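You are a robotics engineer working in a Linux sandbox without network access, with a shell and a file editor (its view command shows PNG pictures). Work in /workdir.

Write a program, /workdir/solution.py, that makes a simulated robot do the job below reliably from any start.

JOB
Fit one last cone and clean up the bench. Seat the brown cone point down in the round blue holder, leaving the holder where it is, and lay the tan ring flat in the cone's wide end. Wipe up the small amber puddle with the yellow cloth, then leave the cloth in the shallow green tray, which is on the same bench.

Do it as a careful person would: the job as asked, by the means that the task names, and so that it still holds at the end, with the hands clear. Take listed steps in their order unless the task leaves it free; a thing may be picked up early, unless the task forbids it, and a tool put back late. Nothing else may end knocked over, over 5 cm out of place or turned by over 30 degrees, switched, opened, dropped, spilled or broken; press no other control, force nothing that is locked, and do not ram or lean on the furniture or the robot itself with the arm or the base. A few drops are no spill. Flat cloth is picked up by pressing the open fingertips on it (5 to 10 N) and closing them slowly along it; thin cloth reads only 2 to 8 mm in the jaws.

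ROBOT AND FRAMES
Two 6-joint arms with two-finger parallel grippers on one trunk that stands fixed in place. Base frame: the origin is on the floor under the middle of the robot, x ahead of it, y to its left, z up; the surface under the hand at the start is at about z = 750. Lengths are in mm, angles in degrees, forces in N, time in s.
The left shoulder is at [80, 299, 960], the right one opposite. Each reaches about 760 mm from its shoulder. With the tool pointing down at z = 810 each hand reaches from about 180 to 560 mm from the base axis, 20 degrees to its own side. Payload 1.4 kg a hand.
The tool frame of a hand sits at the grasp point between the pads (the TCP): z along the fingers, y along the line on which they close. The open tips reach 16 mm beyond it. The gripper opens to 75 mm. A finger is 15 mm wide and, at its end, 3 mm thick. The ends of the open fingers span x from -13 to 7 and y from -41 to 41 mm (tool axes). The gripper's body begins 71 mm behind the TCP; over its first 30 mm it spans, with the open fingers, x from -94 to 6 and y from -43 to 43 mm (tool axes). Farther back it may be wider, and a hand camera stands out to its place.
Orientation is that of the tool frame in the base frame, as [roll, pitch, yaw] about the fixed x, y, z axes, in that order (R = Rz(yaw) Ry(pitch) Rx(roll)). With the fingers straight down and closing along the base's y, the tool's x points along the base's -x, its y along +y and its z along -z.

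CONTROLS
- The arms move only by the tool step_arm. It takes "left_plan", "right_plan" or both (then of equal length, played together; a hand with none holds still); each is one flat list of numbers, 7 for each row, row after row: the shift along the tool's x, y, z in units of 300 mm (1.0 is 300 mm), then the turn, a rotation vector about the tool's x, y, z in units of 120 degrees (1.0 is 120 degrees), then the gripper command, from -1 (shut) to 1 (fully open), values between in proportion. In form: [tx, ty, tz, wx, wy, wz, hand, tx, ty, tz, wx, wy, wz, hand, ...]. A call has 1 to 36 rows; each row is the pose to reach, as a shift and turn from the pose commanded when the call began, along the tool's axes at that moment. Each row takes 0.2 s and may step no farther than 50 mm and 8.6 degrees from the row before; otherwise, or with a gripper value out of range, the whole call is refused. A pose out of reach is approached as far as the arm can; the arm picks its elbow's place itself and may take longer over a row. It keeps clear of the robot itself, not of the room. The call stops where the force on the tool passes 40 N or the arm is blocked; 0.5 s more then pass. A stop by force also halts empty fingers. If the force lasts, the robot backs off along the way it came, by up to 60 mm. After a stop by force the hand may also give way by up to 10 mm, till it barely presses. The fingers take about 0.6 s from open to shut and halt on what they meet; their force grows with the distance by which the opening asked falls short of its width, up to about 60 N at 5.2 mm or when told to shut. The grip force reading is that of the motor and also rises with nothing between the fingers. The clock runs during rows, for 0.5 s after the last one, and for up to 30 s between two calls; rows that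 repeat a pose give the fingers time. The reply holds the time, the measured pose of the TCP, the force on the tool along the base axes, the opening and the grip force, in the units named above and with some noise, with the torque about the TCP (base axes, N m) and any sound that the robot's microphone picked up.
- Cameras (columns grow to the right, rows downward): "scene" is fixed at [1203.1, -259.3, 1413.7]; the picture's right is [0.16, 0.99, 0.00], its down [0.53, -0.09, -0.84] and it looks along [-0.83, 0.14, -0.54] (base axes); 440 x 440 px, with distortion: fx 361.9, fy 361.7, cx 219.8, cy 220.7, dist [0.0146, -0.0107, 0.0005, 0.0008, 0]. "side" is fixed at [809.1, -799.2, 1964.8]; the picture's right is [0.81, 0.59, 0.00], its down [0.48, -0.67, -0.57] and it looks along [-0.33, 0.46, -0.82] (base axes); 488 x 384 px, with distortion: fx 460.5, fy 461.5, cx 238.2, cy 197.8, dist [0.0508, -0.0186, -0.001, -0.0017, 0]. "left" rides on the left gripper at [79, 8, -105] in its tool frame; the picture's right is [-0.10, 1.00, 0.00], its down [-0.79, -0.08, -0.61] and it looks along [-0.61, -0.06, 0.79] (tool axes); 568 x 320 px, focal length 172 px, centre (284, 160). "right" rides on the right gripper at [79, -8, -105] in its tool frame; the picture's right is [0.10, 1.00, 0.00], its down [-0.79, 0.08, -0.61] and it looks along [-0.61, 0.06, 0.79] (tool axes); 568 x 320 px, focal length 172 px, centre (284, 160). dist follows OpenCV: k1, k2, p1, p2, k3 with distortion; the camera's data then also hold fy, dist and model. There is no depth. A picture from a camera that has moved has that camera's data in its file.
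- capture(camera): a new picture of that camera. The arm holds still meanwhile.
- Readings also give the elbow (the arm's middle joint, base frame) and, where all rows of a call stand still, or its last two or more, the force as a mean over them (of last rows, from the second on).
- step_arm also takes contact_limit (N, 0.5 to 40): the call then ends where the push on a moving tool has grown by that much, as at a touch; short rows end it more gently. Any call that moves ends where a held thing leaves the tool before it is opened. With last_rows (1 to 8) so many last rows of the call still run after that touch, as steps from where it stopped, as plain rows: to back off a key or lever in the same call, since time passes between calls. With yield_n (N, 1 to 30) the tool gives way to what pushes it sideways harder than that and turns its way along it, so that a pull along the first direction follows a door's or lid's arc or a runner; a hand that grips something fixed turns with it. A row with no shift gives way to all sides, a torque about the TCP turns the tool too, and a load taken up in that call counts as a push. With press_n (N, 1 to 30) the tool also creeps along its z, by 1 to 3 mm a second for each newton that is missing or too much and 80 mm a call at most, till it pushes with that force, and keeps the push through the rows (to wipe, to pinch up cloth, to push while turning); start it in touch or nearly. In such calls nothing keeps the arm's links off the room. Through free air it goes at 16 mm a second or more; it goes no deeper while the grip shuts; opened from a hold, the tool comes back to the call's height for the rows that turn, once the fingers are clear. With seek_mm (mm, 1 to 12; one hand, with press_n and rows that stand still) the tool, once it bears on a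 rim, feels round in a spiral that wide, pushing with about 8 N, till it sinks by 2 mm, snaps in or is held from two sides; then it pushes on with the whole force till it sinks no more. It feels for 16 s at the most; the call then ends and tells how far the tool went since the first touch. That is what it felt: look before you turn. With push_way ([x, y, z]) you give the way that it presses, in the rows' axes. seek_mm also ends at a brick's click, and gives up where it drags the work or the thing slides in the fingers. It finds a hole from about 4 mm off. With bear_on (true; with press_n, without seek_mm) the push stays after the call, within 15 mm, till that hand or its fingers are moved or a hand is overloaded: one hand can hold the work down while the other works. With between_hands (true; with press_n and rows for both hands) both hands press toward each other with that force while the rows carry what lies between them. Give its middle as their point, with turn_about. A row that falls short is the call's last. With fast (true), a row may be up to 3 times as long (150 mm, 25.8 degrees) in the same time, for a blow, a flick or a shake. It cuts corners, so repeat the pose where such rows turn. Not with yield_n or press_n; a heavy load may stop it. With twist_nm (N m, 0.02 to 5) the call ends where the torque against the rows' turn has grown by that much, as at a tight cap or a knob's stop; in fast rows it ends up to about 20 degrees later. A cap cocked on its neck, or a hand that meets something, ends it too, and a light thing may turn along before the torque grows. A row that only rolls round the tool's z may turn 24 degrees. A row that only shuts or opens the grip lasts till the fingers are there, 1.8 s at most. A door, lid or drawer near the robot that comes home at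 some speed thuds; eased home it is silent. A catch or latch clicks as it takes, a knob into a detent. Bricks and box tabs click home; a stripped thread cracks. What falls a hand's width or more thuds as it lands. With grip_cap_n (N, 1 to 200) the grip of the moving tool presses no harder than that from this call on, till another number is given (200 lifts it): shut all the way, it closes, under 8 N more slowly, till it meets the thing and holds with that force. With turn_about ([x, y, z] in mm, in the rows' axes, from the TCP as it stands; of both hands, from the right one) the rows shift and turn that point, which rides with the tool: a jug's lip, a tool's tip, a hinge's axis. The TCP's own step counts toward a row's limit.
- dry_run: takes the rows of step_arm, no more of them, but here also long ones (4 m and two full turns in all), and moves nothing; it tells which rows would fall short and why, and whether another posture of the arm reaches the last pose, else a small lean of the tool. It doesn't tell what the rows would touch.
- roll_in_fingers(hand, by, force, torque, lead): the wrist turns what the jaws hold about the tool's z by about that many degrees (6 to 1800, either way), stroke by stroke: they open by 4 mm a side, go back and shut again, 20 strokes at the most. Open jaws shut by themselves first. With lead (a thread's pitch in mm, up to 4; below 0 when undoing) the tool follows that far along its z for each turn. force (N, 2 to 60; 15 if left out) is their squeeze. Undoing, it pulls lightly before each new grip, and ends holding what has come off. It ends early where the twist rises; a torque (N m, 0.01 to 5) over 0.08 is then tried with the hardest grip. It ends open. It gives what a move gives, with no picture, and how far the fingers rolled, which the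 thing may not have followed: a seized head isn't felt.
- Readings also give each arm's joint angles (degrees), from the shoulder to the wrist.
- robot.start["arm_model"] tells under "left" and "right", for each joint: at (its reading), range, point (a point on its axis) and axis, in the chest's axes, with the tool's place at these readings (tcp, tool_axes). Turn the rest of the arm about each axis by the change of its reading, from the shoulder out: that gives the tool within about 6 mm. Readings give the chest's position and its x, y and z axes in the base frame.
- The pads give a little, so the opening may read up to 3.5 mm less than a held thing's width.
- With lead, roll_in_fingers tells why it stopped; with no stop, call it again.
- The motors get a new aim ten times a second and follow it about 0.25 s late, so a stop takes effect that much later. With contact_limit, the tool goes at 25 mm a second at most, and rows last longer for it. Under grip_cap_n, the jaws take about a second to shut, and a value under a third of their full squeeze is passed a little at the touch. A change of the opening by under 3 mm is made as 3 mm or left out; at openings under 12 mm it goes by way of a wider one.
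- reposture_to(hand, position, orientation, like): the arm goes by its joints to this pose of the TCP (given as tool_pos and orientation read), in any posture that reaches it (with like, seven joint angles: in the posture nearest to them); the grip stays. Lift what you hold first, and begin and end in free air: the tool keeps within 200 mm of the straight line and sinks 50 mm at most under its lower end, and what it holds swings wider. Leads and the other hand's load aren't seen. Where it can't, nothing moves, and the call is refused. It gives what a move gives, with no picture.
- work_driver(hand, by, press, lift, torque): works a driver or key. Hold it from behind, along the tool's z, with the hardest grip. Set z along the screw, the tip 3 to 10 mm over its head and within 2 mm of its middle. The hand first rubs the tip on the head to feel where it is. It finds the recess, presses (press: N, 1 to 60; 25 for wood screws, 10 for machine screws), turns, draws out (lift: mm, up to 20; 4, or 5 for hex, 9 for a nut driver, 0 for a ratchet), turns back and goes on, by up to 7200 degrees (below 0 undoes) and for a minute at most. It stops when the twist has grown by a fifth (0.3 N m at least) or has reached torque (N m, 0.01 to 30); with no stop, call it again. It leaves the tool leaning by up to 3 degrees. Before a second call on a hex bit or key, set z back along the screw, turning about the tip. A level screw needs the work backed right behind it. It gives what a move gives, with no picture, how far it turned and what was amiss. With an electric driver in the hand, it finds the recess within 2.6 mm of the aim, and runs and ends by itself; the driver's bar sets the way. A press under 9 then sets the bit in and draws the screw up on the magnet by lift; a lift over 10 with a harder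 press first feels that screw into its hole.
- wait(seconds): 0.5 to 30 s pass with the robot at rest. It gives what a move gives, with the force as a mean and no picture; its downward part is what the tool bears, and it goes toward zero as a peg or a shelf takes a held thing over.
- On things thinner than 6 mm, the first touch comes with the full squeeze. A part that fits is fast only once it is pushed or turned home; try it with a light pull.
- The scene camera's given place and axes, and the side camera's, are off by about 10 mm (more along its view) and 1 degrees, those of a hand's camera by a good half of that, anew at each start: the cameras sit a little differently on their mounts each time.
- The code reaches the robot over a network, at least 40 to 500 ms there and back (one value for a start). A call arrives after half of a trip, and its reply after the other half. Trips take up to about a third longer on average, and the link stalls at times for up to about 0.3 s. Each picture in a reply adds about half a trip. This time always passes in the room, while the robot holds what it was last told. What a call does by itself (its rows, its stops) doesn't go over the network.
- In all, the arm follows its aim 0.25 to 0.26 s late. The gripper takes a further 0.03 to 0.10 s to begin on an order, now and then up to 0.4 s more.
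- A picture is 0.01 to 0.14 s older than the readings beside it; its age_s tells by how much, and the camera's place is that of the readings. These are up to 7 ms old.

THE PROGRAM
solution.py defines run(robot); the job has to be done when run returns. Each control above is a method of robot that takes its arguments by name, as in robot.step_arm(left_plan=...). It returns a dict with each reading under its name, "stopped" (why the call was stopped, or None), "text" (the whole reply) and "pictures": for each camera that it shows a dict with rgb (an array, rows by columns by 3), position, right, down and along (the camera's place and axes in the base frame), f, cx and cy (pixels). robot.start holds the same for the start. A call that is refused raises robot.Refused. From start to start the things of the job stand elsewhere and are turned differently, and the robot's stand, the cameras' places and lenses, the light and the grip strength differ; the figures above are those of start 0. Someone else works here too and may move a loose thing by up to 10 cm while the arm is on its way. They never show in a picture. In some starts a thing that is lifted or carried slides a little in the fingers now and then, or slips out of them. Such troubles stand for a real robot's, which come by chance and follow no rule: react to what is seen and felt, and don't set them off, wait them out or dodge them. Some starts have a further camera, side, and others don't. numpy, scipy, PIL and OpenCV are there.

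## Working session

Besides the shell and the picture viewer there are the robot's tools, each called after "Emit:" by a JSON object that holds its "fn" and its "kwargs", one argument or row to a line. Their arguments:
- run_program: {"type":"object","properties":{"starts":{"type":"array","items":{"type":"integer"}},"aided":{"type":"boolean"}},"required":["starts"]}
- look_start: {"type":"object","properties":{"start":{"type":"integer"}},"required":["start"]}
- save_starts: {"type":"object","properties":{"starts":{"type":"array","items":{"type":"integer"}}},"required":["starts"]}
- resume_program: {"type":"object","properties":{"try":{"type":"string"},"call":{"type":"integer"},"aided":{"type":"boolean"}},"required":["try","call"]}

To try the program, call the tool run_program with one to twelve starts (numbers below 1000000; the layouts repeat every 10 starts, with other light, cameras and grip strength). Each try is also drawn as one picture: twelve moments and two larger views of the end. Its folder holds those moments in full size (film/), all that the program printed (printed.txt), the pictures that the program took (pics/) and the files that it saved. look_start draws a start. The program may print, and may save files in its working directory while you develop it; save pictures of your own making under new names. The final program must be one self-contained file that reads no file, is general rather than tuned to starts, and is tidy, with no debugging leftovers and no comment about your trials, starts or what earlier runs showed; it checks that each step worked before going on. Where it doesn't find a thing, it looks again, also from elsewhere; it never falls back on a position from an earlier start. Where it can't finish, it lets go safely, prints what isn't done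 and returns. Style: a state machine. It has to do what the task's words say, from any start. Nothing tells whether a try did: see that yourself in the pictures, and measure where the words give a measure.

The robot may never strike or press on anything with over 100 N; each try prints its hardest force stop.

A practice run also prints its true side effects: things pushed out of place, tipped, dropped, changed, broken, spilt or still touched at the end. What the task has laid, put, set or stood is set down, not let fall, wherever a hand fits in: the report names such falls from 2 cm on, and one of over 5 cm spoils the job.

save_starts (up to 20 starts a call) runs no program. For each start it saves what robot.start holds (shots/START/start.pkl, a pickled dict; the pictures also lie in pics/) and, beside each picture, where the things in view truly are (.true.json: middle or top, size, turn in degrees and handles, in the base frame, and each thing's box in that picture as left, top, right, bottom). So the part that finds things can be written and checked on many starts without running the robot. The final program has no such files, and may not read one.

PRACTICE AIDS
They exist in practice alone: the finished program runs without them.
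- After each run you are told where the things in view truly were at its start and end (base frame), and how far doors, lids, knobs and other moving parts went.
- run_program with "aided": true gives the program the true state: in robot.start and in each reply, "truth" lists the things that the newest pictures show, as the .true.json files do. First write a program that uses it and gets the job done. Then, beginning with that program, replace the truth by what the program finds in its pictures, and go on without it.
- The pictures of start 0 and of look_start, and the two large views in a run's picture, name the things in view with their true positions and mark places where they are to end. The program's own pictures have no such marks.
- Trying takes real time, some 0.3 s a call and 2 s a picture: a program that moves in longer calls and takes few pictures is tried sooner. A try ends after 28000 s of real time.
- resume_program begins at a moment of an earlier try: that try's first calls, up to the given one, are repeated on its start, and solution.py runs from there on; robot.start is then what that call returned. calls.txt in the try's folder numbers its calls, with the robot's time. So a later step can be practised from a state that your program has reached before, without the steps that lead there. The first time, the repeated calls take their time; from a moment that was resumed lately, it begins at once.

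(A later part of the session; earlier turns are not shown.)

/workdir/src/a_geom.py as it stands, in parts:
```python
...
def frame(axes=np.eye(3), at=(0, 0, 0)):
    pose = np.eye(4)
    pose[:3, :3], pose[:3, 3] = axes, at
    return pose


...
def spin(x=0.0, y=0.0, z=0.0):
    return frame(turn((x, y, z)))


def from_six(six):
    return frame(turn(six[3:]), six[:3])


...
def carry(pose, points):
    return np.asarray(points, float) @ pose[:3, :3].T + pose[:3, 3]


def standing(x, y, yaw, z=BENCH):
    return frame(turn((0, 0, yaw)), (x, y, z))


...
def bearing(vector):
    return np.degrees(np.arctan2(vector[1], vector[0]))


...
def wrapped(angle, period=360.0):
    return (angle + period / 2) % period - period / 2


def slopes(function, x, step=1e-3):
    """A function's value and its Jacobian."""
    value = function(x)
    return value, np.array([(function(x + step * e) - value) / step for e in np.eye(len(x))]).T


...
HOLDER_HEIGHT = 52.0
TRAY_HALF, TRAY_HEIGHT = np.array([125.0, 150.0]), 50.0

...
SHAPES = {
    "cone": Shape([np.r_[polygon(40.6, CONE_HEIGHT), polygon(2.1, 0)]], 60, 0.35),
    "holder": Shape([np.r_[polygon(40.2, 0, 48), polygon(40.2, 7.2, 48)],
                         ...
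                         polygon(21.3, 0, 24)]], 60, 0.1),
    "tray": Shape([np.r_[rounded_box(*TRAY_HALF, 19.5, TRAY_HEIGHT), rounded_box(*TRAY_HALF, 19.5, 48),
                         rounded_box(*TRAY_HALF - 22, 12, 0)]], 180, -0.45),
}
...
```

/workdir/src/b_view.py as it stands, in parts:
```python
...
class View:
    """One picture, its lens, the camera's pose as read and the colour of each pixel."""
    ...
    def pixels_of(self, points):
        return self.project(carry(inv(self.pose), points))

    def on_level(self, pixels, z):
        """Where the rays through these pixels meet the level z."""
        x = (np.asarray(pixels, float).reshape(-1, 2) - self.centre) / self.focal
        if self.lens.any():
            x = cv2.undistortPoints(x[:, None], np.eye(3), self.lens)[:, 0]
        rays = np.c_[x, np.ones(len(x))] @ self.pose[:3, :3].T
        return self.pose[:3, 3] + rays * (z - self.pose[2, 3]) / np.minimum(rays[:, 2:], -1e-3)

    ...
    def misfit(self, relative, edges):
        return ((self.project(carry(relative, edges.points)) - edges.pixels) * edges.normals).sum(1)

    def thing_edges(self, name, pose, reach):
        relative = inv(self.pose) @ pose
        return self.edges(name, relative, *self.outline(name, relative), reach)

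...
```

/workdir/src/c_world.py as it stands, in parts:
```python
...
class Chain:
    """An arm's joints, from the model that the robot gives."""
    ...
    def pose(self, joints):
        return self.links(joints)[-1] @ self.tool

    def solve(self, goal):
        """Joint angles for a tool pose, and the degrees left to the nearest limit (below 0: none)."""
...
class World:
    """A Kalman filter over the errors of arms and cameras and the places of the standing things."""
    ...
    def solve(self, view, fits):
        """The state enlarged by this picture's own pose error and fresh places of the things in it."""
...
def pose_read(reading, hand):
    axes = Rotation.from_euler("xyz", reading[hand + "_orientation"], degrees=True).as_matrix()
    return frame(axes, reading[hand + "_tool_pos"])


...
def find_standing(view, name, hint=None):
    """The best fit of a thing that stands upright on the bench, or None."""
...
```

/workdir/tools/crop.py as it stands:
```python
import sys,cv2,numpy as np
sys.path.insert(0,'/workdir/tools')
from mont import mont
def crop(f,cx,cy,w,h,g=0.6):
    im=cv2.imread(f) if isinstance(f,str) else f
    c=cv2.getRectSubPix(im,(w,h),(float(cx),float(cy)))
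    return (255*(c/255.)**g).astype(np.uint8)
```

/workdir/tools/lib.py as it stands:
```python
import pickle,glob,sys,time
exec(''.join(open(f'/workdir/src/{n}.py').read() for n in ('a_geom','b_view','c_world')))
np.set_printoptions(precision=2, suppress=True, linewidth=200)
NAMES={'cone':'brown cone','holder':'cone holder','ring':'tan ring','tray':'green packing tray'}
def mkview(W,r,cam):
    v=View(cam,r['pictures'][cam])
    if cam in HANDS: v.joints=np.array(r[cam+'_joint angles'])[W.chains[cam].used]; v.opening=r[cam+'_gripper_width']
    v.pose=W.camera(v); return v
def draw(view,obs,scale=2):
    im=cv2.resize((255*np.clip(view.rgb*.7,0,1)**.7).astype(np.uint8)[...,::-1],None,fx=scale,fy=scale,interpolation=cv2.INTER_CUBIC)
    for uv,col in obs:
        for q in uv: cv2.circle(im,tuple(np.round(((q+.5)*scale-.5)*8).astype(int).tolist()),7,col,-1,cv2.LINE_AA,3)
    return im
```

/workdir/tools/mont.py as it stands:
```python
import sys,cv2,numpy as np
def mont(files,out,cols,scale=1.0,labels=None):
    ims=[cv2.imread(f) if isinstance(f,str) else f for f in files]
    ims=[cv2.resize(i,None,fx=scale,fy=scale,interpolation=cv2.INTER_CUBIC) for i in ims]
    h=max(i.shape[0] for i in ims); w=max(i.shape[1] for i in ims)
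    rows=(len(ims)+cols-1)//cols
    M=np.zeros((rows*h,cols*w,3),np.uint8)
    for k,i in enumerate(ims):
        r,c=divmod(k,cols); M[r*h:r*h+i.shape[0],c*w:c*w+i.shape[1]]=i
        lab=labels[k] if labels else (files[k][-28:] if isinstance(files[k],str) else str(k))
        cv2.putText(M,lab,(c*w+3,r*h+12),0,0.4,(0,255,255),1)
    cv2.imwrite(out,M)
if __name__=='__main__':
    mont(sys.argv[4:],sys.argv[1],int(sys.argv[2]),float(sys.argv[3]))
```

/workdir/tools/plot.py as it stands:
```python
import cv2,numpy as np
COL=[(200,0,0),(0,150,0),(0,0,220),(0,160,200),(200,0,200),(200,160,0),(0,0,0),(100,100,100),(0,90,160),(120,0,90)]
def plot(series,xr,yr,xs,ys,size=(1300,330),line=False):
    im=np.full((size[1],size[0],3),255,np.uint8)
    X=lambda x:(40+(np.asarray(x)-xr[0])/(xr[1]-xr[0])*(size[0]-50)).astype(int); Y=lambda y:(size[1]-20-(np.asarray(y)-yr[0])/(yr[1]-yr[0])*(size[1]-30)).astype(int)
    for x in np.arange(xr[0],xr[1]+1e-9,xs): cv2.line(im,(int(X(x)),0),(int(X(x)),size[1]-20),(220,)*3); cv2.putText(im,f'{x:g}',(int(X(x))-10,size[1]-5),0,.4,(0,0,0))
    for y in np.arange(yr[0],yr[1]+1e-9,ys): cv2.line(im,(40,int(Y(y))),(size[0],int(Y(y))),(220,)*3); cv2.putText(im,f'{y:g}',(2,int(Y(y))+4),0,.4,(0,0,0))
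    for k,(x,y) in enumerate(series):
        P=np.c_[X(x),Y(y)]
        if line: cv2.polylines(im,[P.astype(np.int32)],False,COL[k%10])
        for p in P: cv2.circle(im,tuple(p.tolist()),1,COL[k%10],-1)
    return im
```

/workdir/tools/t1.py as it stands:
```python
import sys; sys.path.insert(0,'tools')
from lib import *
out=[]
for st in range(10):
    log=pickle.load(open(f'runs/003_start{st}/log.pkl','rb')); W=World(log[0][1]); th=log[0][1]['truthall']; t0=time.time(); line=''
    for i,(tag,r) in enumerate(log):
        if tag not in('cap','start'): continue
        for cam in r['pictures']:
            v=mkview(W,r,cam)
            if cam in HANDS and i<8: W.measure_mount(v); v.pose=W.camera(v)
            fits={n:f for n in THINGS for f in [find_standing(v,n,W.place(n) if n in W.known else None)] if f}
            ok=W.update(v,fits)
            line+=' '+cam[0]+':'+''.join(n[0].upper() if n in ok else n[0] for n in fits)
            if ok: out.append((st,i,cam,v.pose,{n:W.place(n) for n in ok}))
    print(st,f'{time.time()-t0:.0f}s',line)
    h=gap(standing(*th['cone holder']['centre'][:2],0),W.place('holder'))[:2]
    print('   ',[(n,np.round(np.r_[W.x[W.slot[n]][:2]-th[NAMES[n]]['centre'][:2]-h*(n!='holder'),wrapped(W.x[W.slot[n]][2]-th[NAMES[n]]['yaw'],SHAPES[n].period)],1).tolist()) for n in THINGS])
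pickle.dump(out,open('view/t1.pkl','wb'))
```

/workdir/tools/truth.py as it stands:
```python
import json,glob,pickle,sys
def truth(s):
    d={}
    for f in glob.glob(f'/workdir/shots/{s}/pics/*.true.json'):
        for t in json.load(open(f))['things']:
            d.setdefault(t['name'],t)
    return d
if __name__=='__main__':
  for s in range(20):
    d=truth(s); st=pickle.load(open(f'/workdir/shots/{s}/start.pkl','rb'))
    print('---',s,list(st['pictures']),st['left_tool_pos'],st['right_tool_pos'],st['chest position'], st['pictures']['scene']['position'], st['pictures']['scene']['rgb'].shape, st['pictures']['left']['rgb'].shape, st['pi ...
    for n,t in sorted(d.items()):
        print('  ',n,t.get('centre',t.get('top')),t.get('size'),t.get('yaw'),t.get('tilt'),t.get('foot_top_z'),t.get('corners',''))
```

```bash
cd /workdir; cat > tools/holdershape.py <<'E'
import sys; sys.path.insert(0,'tools')
from lib import *
from plot import plot
from crop import crop
from mont import mont
p,objs,use=pickle.load(open('view/cal2.pkl','rb'))
S=[[],[],[]]; ims=[]
for st in range(10):
    log=pickle.load(open(f'runs/003_start{st}/log.pkl','rb'))
    for d in use:
        if d['st']!=st: continue
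        r=log[d['i']][1]; v=View('left',r['pictures']['left']); v.pose=d['C']
        P=objs[st]['holder']; c=carry(inv(P),v.pose[:3,3])
        if norm(c)>300: continue
        if st in(0,4) and d['i'] in(21,23,25,27,33,35):
            cc=v.pixels_of(P[None,:3,3]+[0,0,25])[0]; w=int(172*150/norm(c-[0,0,25])); ims.append(cv2.resize(crop(r['pictures']['left']['rgb'][...,::-1].copy(),*cc,w,w),(330,330),interpolation=cv2.INTER_CUBIC))
        for n in ('holder','socket'):
            e=v.thing_edges(n,P,5)
            if len(e.pixels)<20: continue
            for k,z in enumerate((7.2,52) if n=='holder' else (0,0,52)):
                m=np.abs(e.points[:,2]-z)<.01
                if n=='socket' and k<2 or not m.any(): continue
                q=carry(inv(P),v.on_level(e.pixels[m],750+z)); S[k].append((np.degrees(np.arctan2(q[:,1],q[:,0])),norm(q[:,:2],axis=1)))
cv2.imwrite('view/a.png',np.vstack([plot(S[0],(-180,180),(37,46),30,1),plot(S[1],(-180,180),(24,32),30,1),plot(S[2],(-180,180),(16,24),30,1)]))
mont(ims,'view/b.png',4)
E
python3 tools/holdershape.py
```

```text
(no output)
```

View /workdir/view/a.png

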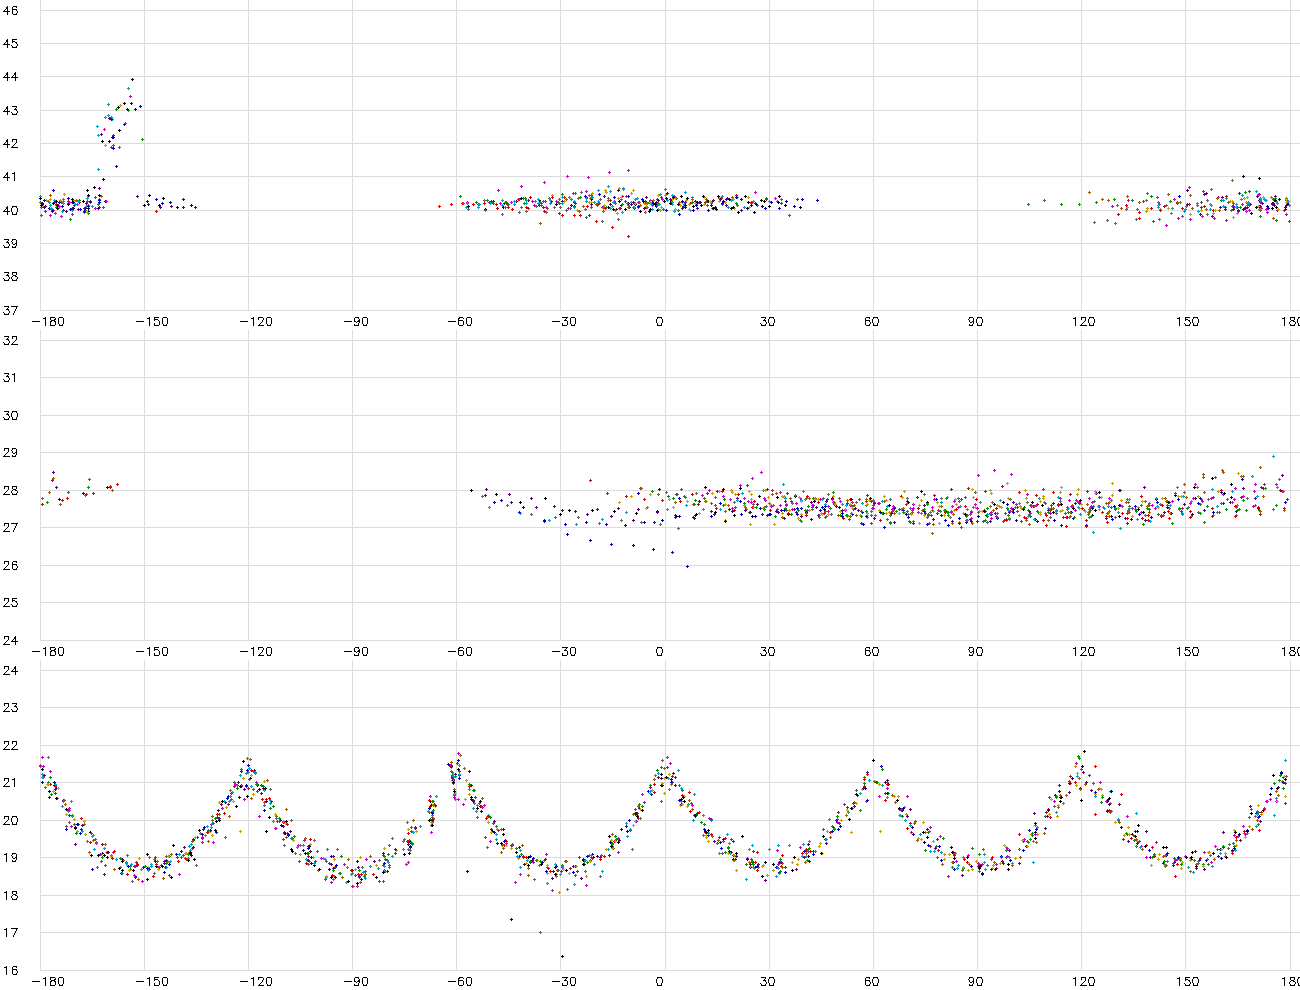

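View /workdir/view/b.png

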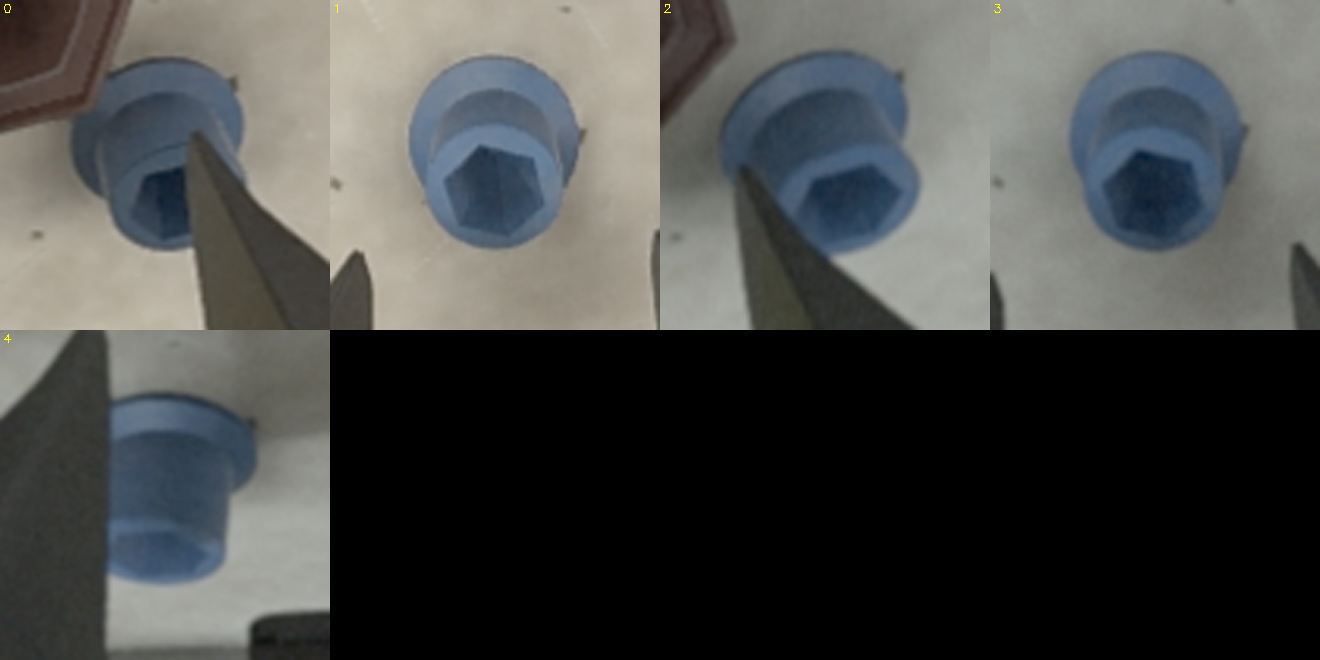

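```bash
cd /workdir; cat > tools/t4.py <<'E'
import sys; sys.path.insert(0,'tools')
from lib import *
from truth import truth
import json
D=[]
for cam in ('scene','side'):
  for s in range(40):
    st=pickle.load(open(f'shots/{s}/start.pkl','rb')); W=World(st); v=mkview(W,st,cam)
    T=truth(s); E={}
    for n in THINGS:
        f=find_standing(v,n)
        if not f: continue
        t=T[NAMES[n]] if n!='holder' else min((t for t in T.values() if 'holder' in t['name'] and 'centre' in t),key=lambda t:t['centre'][1])
        if norm(f.pose[:2,3]-t['centre'][:2])>90: continue
        P=standing(*t['centre'][:2],t['yaw']); P=P@spin(z=np.round(wrapped(bearing(f.pose[:,0])-t['yaw'])/SHAPES[n].period)*SHAPES[n].period) if n!='holder' else standing(*t['centre'][:2],bearing(f.pose[:,0]))
        if n=='tray' and abs(wrapped(bearing(f.pose[:,0])-t['yaw'],180))>10: print('tray yaw wrong',cam,s,f.match); continue
        E[n]=(P,f.edges)
    if len(E)==4: D.append((cam,v,E,np.zeros(6)))
for cam in ('scene','side'):
    g=np.zeros(10); names='trayx trayy trayz traybias conebias holderbias ringbias f cu cv'.split(); sdv=np.array([20,20,10,1,1,1,1,1e-4,1e-4,1e-4])
    use=[d for d in D if d[0]==cam]
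    def res(d,g,x):
        _,v,E,_=d; f0,c0=v.focal,v.centre; v.focal=f0*(1+g[7]/100); v.centre=c0+g[8:10]; o=[]
        for n,(P,e) in E.items():
            if n=='tray': e=e._replace(points=e.points*[1+g[0]/125,1+g[1]/150,1+g[2]/50])
            o.append((v.misfit(inv(v.pose_read@from_six(x))@P,e)+g[3+['tray','cone','holder','ring'].index(n)])*np.sqrt(14/len(e.points)))
        v.focal,v.centre=f0,c0
        return np.concatenate(o)
    for it in range(7):
        H=np.diag(1/sdv**2); b=g/sdv**2; back=[]; rr=[]
        for d in use:
            r,J=slopes(lambda y:res(d,g+y[:10],d[3]+y[10:]),np.zeros(16)); w=1/(1+(r/max(.2,8/3**it))**2)/.09; A=J.T@(J*w[:,None]); c=J.T@(w*r); rr.append(r)
            pr=1/np.array([7,7,12,.8,.8,.8])**2; A[10:,10:]+=np.diag(pr); c[10:]+=pr*d[3]
            K=A[:10,10:]@inv(A[10:,10:]); H+=A[:10,:10]-K@A[10:,:10]; b+=c[:10]-K@c[10:]; back.append((A,c))
        dg=-np.linalg.solve(H,b); g+=dg
        for d,(A,c) in zip(use,back): d[3][:]-=np.linalg.solve(A[10:,10:],c[10:]+A[10:,:10]@dg)
    X=np.array([d[3] for d in use]); print(cam,len(use),dict(zip(names,g.round(2).tolist())),np.median(np.abs(np.concatenate(rr))),X.mean(0),X.std(0))
E
python3 tools/t4.py
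```

```text
tray yaw wrong side 2 0.8665993829848921
tray yaw wrong side 15 0.8372007140854735
tray yaw wrong side 35 0.9445654659561565
scene 40 {'trayx': 4.38, 'trayy': 4.14, 'trayz': 2.68, 'traybias': -0.36, 'conebias': 0.13, 'holderbias': 0.16, 'ringbias': -0.01, 'f': 0.0, 'cu': 0.0, 'cv': -0.0} 0.06294157570019074 [ 2.62 -2.37  0.43 -0.15 -0.22  0.07] [ 5.86  6.   12.17  0.6   0.5   0.6 ]
side 35 {'trayx': 3.88, 'trayy': 3.74, 'trayz': 1.95, 'traybias': -0.14, 'conebias': 0.16, 'holderbias': 0.15, 'ringbias': 0.05, 'f': 0.0, 'cu': -0.0, 'cv': 0.0} 0.056036923214465885 [ 1.15 -1.03 -1.71 -0.04 -0.1   0.16] [4.07 3.66 7.42 0.4  0.39 0.28]
```

```bash
cd /workdir; sed -i 's/np.array(\[125.0, 150.0\]), 50.0/np.array([129.0, 154.0]), 52.0/; s/rounded_box(\*TRAY_HALF, 19.5, 48)/rounded_box(*TRAY_HALF, 20, 50)/; s/rounded_box(\*TRAY_HALF, 19.5, TRAY/rounded_box(*TRAY_HALF, 20, TRAY/; s/180, -0.45)/180, -0.3)/; s/60, 0.35)/60, 0.3)/' src/a_geom.py; python3 tools/t1.py | grep holder
```

```text
    [('holder', [1.2, -4.0, -0.1]), ('tray', [-1.3, -3.8, 0.0]), ('cone', [-0.7, -0.0, -0.2]), ('ring', [-1.1, -0.1, 0.8])]
    [('holder', [-2.6, 2.1, -1.1]), ('tray', [0.0, -2.1, 0.2]), ('cone', [-0.4, -0.4, 0.3]), ('ring', [-1.2, 0.4, -0.7])]
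    [('holder', [2.8, 2.9, -0.7]), ('tray', [-1.8, -4.5, -0.7]), ('cone', [-0.9, -0.1, 0.1]), ('ring', [-1.0, 2.4, 0.9])]
    [('holder', [-2.5, -1.7, -0.4]), ('tray', [2.0, -1.0, -0.1]), ('cone', [0.6, -0.8, 0.6]), ('ring', [-0.7, 0.2, 0.9])]
    [('holder', [10.0, 0.7, 0.8]), ('tray', [-1.7, -1.8, -0.5]), ('cone', [-0.6, -0.2, -0.2]), ('ring', [-0.9, 1.1, 0.5])]
    [('holder', [5.4, -1.3, -0.1]), ('tray', [0.9, -2.0, 0.5]), ('cone', [-0.7, -0.2, -0.7]), ('ring', [-1.7, 1.4, 1.2])]
    [('holder', [2.5, -4.3, 0.2]), ('tray', [-0.3, -2.0, -0.0]), ('cone', [-0.4, 0.1, 0.1]), ('ring', [-0.8, 2.5, -2.7])]
    [('holder', [3.4, -3.5, 0.7]), ('tray', [0.2, -0.8, -0.4]), ('cone', [-0.1, -0.4, 0.1]), ('ring', [-0.4, 1.0, 0.9])]
    [('holder', [2.8, -0.2, -0.1]), ('tray', [1.8, -1.8, 0.4]), ('cone', [0.1, -1.0, 0.6]), ('ring', [-1.7, 0.8, -11.1])]
    [('holder', [5.4, -1.1, 0.0]), ('tray', [-0.4, -3.6, -0.5]), ('cone', [-0.7, -0.3, -0.5]), ('ring', [-1.0, 1.6, -0.5])]
```

```bash
cd /workdir; cat > tools/fric.py <<'E'
import sys; sys.path.insert(0,'tools')
from lib import *
from plot import plot
S=[[] for _ in range(6)]
for st in range(10):
    log=pickle.load(open(f'runs/003_start{st}/log.pkl','rb')); C=Chain(log[0][1],'left'); prev=np.array(log[0][1]['left_joint angles'])[C.used]; D=[]
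    for i,(tag,r) in enumerate(log[:38]):
        if tag!='move' or i<2: continue
        q=np.array(r['left_joint angles'])[C.used]; p,R=r['cmd']['left']; qc,m=C.solve(frame(R,p)); qr,m2=C.solve(pose_read(r,'left'))
        if m>0 and m2>0: D.append((q-prev,qc-qr))
        prev=q
    D=np.array(D)
    for j in range(6): S[j].append((np.clip(D[:,0,j],-10,10),D[:,1,j]))
    print(st,[ (round(float(np.median(D[D[:,0,j]>1,1,j])),2),round(float(np.median(D[D[:,0,j]<-1,1,j])),2)) for j in range(6)])
P=[plot(S[j],(-10,10),(-2,2),2,.5,size=(650,300)) for j in range(6)]
cv2.imwrite('view/a.png',np.vstack([np.hstack(P[k:k+2]) for k in (0,2,4)]))
E
python3 tools/fric.py; cat src/exp3.py; tail -30 runs/006_start1/printed.txt
```

```text
0 [(0.25, -0.19), (0.67, -0.59), (0.29, -0.76), (0.22, -0.16), (0.31, -0.16), (0.32, -0.37)]
1 [(0.13, -0.22), (1.24, 0.72), (-1.84, -0.81), (0.87, 0.58), (0.38, -0.37), (0.4, -0.19)]
2 [(0.1, -0.07), (0.86, -0.67), (0.25, -0.47), (0.19, -0.1), (0.22, -0.44), (0.41, -0.28)]
3 [(0.08, -0.13), (0.63, -0.58), (0.08, -0.38), (0.02, -0.03), (0.3, -0.48), (0.19, -0.34)]
4 [(0.22, -0.17), (0.41, -0.58), (0.34, -0.43), (0.13, -0.08), (0.37, -0.36), (0.21, -0.3)]
5 [(0.17, -0.16), (0.86, 1.22), (-2.48, -0.69), (0.58, 0.87), (0.41, -0.59), (0.31, -0.11)]
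6 [(0.2, -0.16), (0.61, -0.68), (0.31, -0.61), (0.24, -0.23), (0.49, -0.39), (0.53, -0.43)]
7 [(0.24, -0.18), (0.69, -0.79), (0.71, -0.78), (0.39, -0.5), (0.23, -0.41), (0.26, -0.32)]
8 [(0.08, -0.12), (0.93, -0.7), (0.37, -0.65), (0.15, -0.21), (0.33, -0.31), (0.29, -0.21)]
9 [(0.27, -0.18), (0.58, -0.76), (0.34, -0.27), (0.29, -0.29), (0.46, -0.25), (0.47, -0.28)]
def run(robot):
    import io, contextlib
    with contextlib.redirect_stdout(io.StringIO()):
        D = Dev(robot)
        def still(n):
            for k in range(n): D.note(robot.wait(seconds=1.0), 'wait')
        D.move('left', [380, 300, 980], down()); still(4)
        D.move('left', [380, 300, 920], down()); still(6)
        for z in (915, 910, 905, 900): D.move('left', [380, 300, z], down())
        for z in (902, 904, 906, 908, 910, 912): D.move('left', [380, 300, z], down())
        for x in (382, 384, 386, 388, 386, 384, 382, 380): D.move('left', [x, 300, 912], down())
        still(3)
        D.save()
```

View /workdir/view/a.png

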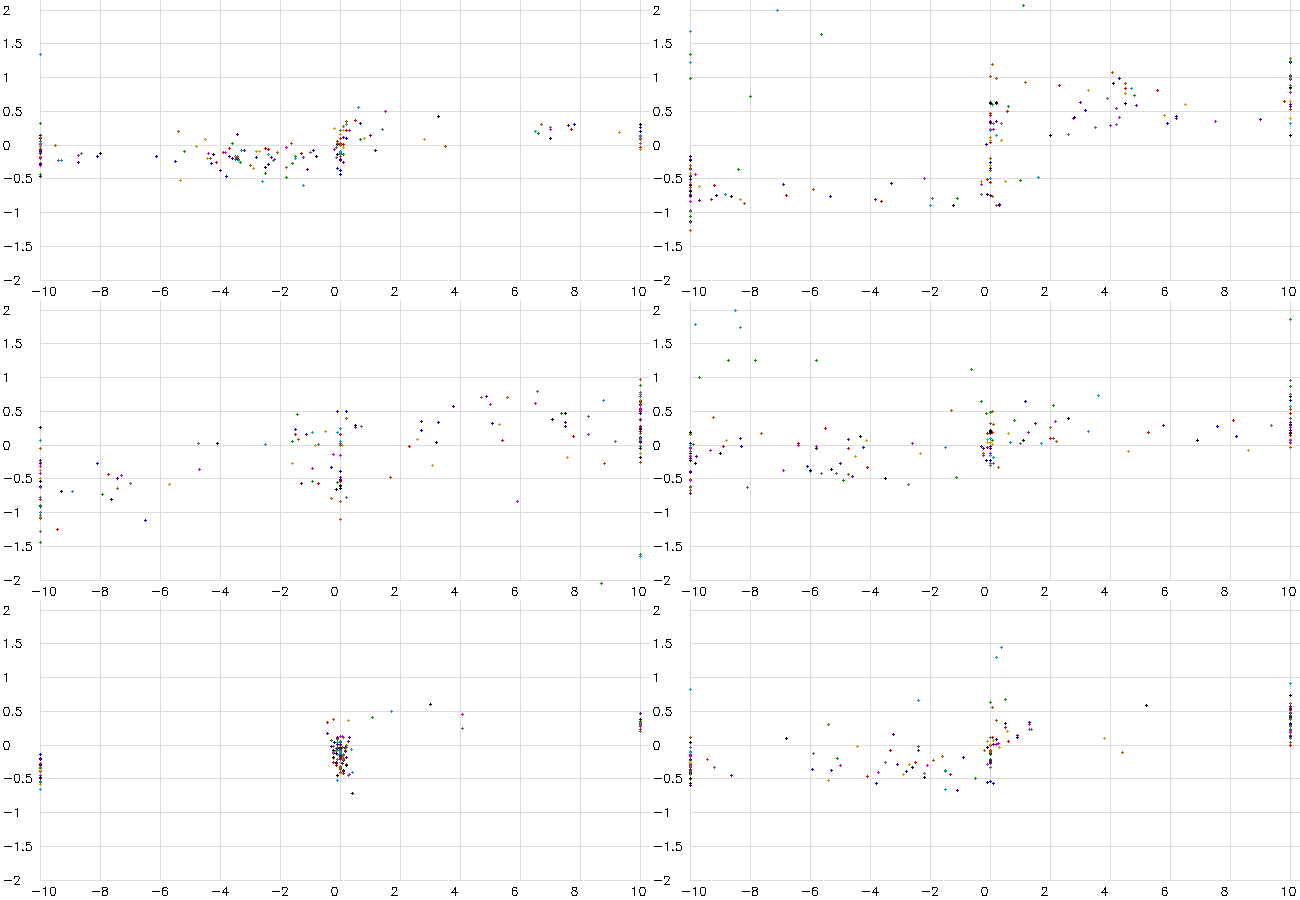

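```bash
cd /workdir; python3 - <<'E'
import sys; sys.path.insert(0,'tools')
from lib import *
log=pickle.load(open(f'runs/006_start1/log.pkl','rb')); C=Chain(log[0][1],'left')
for tag,r in log[1:]:
    p,R=r['cmd']['left']; qc,m=C.solve(frame(R,p)); qr,m2=C.solve(pose_read(r,'left'))
    print(tag,round(r['t'],1),p,np.array(r['left_tool_pos'])-p,qc-qr,r['left_ft_force'])
print(log[-1][1]['text'])
E
```

```text
move 1.4 [380. 300. 980.] [-0.7 -0.5  0.1] [-0.08  0.85 -1.01  0.86 -0.   -0.08] [-8.8, -0.9, -3.9]
wait 3.0 [380. 300. 980.] [-0.2 -0.2  0.6] [-0.03  0.43 -0.38  0.35 -0.   -0.03] [-2.6, -0.3, -0.9]
wait 4.6 [380. 300. 980.] [-0.2 -0.2  0.7] [-0.03  0.43 -0.36  0.33 -0.   -0.03] [-3.2, 0.7, -1.1]
wait 6.1 [380. 300. 980.] [-0.1 -0.1  0.7] [-0.02  0.41 -0.33  0.32  0.   -0.02] [-3.6, -0.8, -0.8]
wait 7.7 [380. 300. 980.] [-0.1 -0.1  0.7] [-0.02  0.41 -0.33  0.32  0.   -0.02] [-3.3, 0.3, -1.6]
move 8.7 [380. 300. 920.] [2.2 0.1 3.5] [0.02 0.41 0.38 0.01 0.   0.02] [-0.1, -0.5, 2.8]
wait 10.3 [380. 300. 920.] [2.  0.  3.5] [0.   0.45 0.32 0.03 0.   0.  ] [0.0, 0.3, 1.7]
wait 11.9 [380. 300. 920.] [1.9 0.  3.4] [ 0.    0.38  0.38 -0.06  0.    0.  ] [-0.1, -0.4, 1.9]
wait 13.5 [380. 300. 920.] [1.9 0.  3.3] [ 0.    0.37  0.36 -0.04  0.    0.  ] [0.3, 0.1, 1.0]
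wait 15.1 [380. 300. 920.] [1.8 0.  3.3] [ 0.    0.4   0.33 -0.03  0.    0.  ] [-0.1, 0.0, 2.1]
wait 16.7 [380. 300. 920.] [1.7 0.1 3.2] [ 0.02  0.41  0.29 -0.    0.    0.02] [0.4, -0.5, 0.7]
wait 18.2 [380. 300. 920.] [1.7 0.1 3.1] [0.02 0.41 0.27 0.02 0.   0.02] [-0.3, -0.4, 1.2]
move 19.0 [380. 300. 915.] [1.5 0.3 3.2] [ 0.06  0.38  0.32 -0.1  -0.   -0.04] [0.5, -0.5, 2.5]
move 19.8 [380. 300. 910.] [0.1 0.2 2.4] [ 0.04  0.47 -0.02 -0.05 -0.   -0.06] [-4.4, -0.5, 0.5]
move 20.6 [380. 300. 905.] [ 0.9 -0.8  3.1] [-0.14  0.52  0.09 -0.02 -0.   -0.04] [3.5, -0.9, 2.0]
move 21.4 [380. 300. 900.] [ 0.7 -0.4  3.7] [-0.06  0.52  0.23 -0.25 -0.   -0.06] [-2.6, 0.3, 1.0]
move 22.2 [380. 300. 902.] [ 0.2 -0.2  1.7] [-0.03  0.42 -0.12  0.1  -0.   -0.03] [-4.3, 0.5, -0.9]
move 23.0 [380. 300. 904.] [-0.2 -0.3  0.5] [-0.05  0.26 -0.21  0.15 -0.   -0.05] [-6.6, -0.1, -1.4]
move 23.8 [380. 300. 906.] [ 0.2 -0.5 -0.3] [-0.08  0.13 -0.21  0.29 -0.   -0.08] [-3.8, 1.4, -1.3]
move 24.6 [380. 300. 908.] [-0.3 -0.6 -1. ] [-0.11  0.11 -0.37  0.36  0.   -0.01] [-3.8, -0.5, -0.9]
move 25.3 [380. 300. 910.] [-0.1 -0.2 -1.5] [-0.03  0.04 -0.39  0.45 -0.   -0.03] [-2.8, -0.2, 0.0]
move 26.1 [380. 300. 912.] [-1.1 -0.4 -2.2] [-0.06 -0.06 -0.47  0.33  0.   -0.06] [-2.1, -0.2, -0.4]
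move 26.9 [382. 300. 912.] [-0.2  0.   0. ] [ 0.    0.32 -0.4   0.38  0.    0.  ] [-3.4, 0.8, -0.4]
move 27.7 [384. 300. 912.] [ 0.1 -0.5  0.8] [-0.08  0.3  -0.18  0.18 -0.   -0.08] [-5.4, 0.8, -1.6]
move 28.5 [386. 300. 912.] [ 0.6 -0.2  0.8] [-0.03  0.28 -0.14  0.26 -0.   -0.03] [-5.2, -0.9, -1.3]
move 29.3 [388. 300. 912.] [ 0.4 -0.4  0.7] [-0.06  0.32 -0.23  0.3  -0.   -0.06] [-5.7, -0.8, -1.5]
move 30.1 [386. 300. 912.] [2.3 0.  1. ] [-0.   -0.08  0.41  0.07  0.   -0.  ] [1.6, -0.5, -0.3]
move 30.8 [384. 300. 912.] [ 2.3  0.  -0.5] [-0.   -0.52  0.62 -0.1   0.   -0.  ] [3.7, 0.5, 0.6]
move 31.6 [382. 300. 912.] [ 2.3 -0.2 -1.7] [-0.03 -0.95  0.87 -0.32  0.   -0.03] [4.5, 0.3, 0.9]
move 32.4 [380. 300. 912.] [ 1.6 -0.1 -2.5] [-0.02 -1.02  0.75 -0.32 -0.   -0.02] [4.5, -0.1, 0.5]
wait 34.0 [380. 300. 912.] [ 1.1  0.2 -2.1] [ 0.04 -0.8   0.55 -0.24  0.   -0.06] [4.4, 0.0, 0.6]
wait 35.6 [380. 300. 912.] [ 1.   0.2 -2.1] [ 0.04 -0.78  0.52 -0.23  0.   -0.06] [4.6, 0.4, 0.8]
wait 37.2 [380. 300. 912.] [ 1.   0.2 -2.1] [ 0.04 -0.78  0.52 -0.23  0.   -0.06] [3.0, -0.5, 0.3]
t: 37.2
left_tool_pos: [381.0, 300.2, 909.9]
left_orientation: [-180.0, -0.5, -179.9]
left_ft_force: [3.0, -0.5, 0.3]
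left_mean force: [3.94, -0.28, 0.18]
left_ft_torque: [0.01, 0.02, 0.0]
left_gripper_width: 75.0
left_gripper_force: 0.1
left_joint angles: [0.0, 22.5, 0.0, 93.7, 64.4, 90.0, 0.0]
left_elbow: [181.0, 299.9, 1204.0]
right_tool_pos: [268.1, -54.0, 991.4]
right_orientation: [-179.8, 0.3, -179.8]
right_ft_force: [0.9, 0.7, 0.8]
right_mean force: [0.13, 0.25, 0.05]
right_ft_torque: [0.03, 0.02, 0.05]
right_gripper_width: 75.0
right_gripper_force: 0.1
right_joint angles: [44.5, 17.8, 0.0, 81.3, 80.8, 90.3, 44.3]
right_elbow: [132.1, -230.1, 1211.1]
chest position: [0.1, -0.1, 960.0]
chest axes: [[1.0, 0.0, 0.0], [0.0, 1.0, 0.0], [0.0, 0.0, 1.0]]
```

```bash
cd /workdir; python3 - <<'E'
import sys; sys.path.insert(0,'tools')
from lib import *
from truth import truth
S=400; ims=[]
for s in range(10):
    T={}
    for k in range(s,60,10):
        for n,t in truth(k).items(): T.setdefault(n,t)
    im=np.full((S,S+60,3),255,np.uint8); px=lambda p:(int((650-p[1])*.36),int((1000-p[0])*.4))
    for n,t in T.items():
        c=t.get('centre',t.get('top'))
        if 'corners' in t: cv2.polylines(im,[np.array([px(p) for p in t['corners']])],True,(0,180,180))
        elif 'size' in t:
            P=standing(c[0],c[1],t.get('yaw',0)); h=np.array(t['size'][:2])/2
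            cv2.polylines(im,[np.array([px(p) for p in carry(P,[(h[0]*a,h[1]*b,0) for a,b in((1,1),(1,-1),(-1,-1),(-1,1))])])],True,(0,0,0))
        cv2.putText(im,n[:9],px(c),0,.33,(200,0,0))
    for p in((60,300),(60,-300)): cv2.circle(im,px(p),4,(0,0,255),-1)
    cv2.rectangle(im,(0,0),(S+59,S-1),(0,0,0)); ims.append(im)
    print(s,{n[:10]:(t.get('centre',t.get('top'))[:2],t.get('yaw')) for n,t in T.items() if n in('brown cone','tan ring','blue cone holder','green packing tray')})
from mont import mont
mont(ims,'view/a.png',4)
print({n:(t.get('centre',t.get('top')),t.get('size')) for n,t in T.items()})
E
```

```text
0 {'brown cone': ([334.0, 251.0], -32.0), 'blue cone ': ([450.0, 290.0], -90.0), 'tan ring': ([324.0, 383.0], 141.0), 'green pack': ([404.0, -357.0], 60.0)}
1 {'brown cone': ([351.0, 191.0], 154.0), 'blue cone ': ([500.0, 240.0], -90.0), 'tan ring': ([448.0, 342.0], -174.0), 'green pack': ([413.0, -237.0], 0.0)}
2 {'brown cone': ([354.0, 215.0], 0.0), 'blue cone ': ([450.0, 290.0], -90.0), 'tan ring': ([354.0, 403.0], 1.0), 'green pack': ([406.0, -289.0], 99.0)}
3 {'brown cone': ([260.0, 190.0], -90.0), 'blue cone ': ([400.0, 290.0], -90.0), 'tan ring': ([300.0, 379.0], 39.0), 'green pack': ([372.0, -301.0], 29.0)}
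4 {'brown cone': ([329.0, 122.0], 6.0), 'blue cone ': ([450.0, 190.0], -90.0), 'tan ring': ([335.0, 227.0], -113.0), 'green pack': ([385.0, -405.0], 84.0)}
5 {'brown cone': ([379.0, 177.0], -106.0), 'blue cone ': ([500.0, 190.0], -90.0), 'tan ring': ([430.0, 336.0], -58.0), 'green pack': ([468.0, -343.0], 11.0)}
6 {'brown cone': ([334.0, 109.0], -73.0), 'blue cone ': ([450.0, 190.0], -90.0), 'tan ring': ([392.0, 303.0], 39.0), 'green pack': ([383.0, -397.0], 6.0)}
7 {'brown cone': ([331.0, 116.0], -161.0), 'blue cone ': ([450.0, 190.0], -90.0), 'tan ring': ([355.0, 244.0], 157.0), 'green pack': ([389.0, -353.0], 36.0)}
8 {'brown cone': ([360.0, 190.0], -90.0), 'blue cone ': ([500.0, 290.0], -90.0), 'tan ring': ([413.0, 417.0], 49.0), 'green pack': ([433.0, -268.0], 120.0)}
9 {'brown cone': ([340.0, 226.0], -119.0), 'blue cone ': ([450.0, 290.0], -90.0), 'tan ring': ([328.0, 368.0], 137.0), 'green pack': ([445.0, -311.0], -151.0)}
{'brown cone': ([340.0, 226.0, 799.0], [82.0, 71.0, 99.0]), 'blue cone holder': ([450.0, 290.0, 755.0], [36.0, 36.0]), 'tan ring': ([328.0, 368.0, 758.0], [67.0, 58.0, 16.0]), 'yellow wiping cloth': ([608.0, 50.0, 751.0], None), 'green packing tray': ([445.0, -311.0, 775.0], [250.0, 300.0, 50.0]), 'cone holder': ([450.0, 290.0, 776.0], [84.0, 80.0, 52.0]), 'glue bottle': ([570.0, 450.0, 804.0], [34.0, 23.0, 108.0])}
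```

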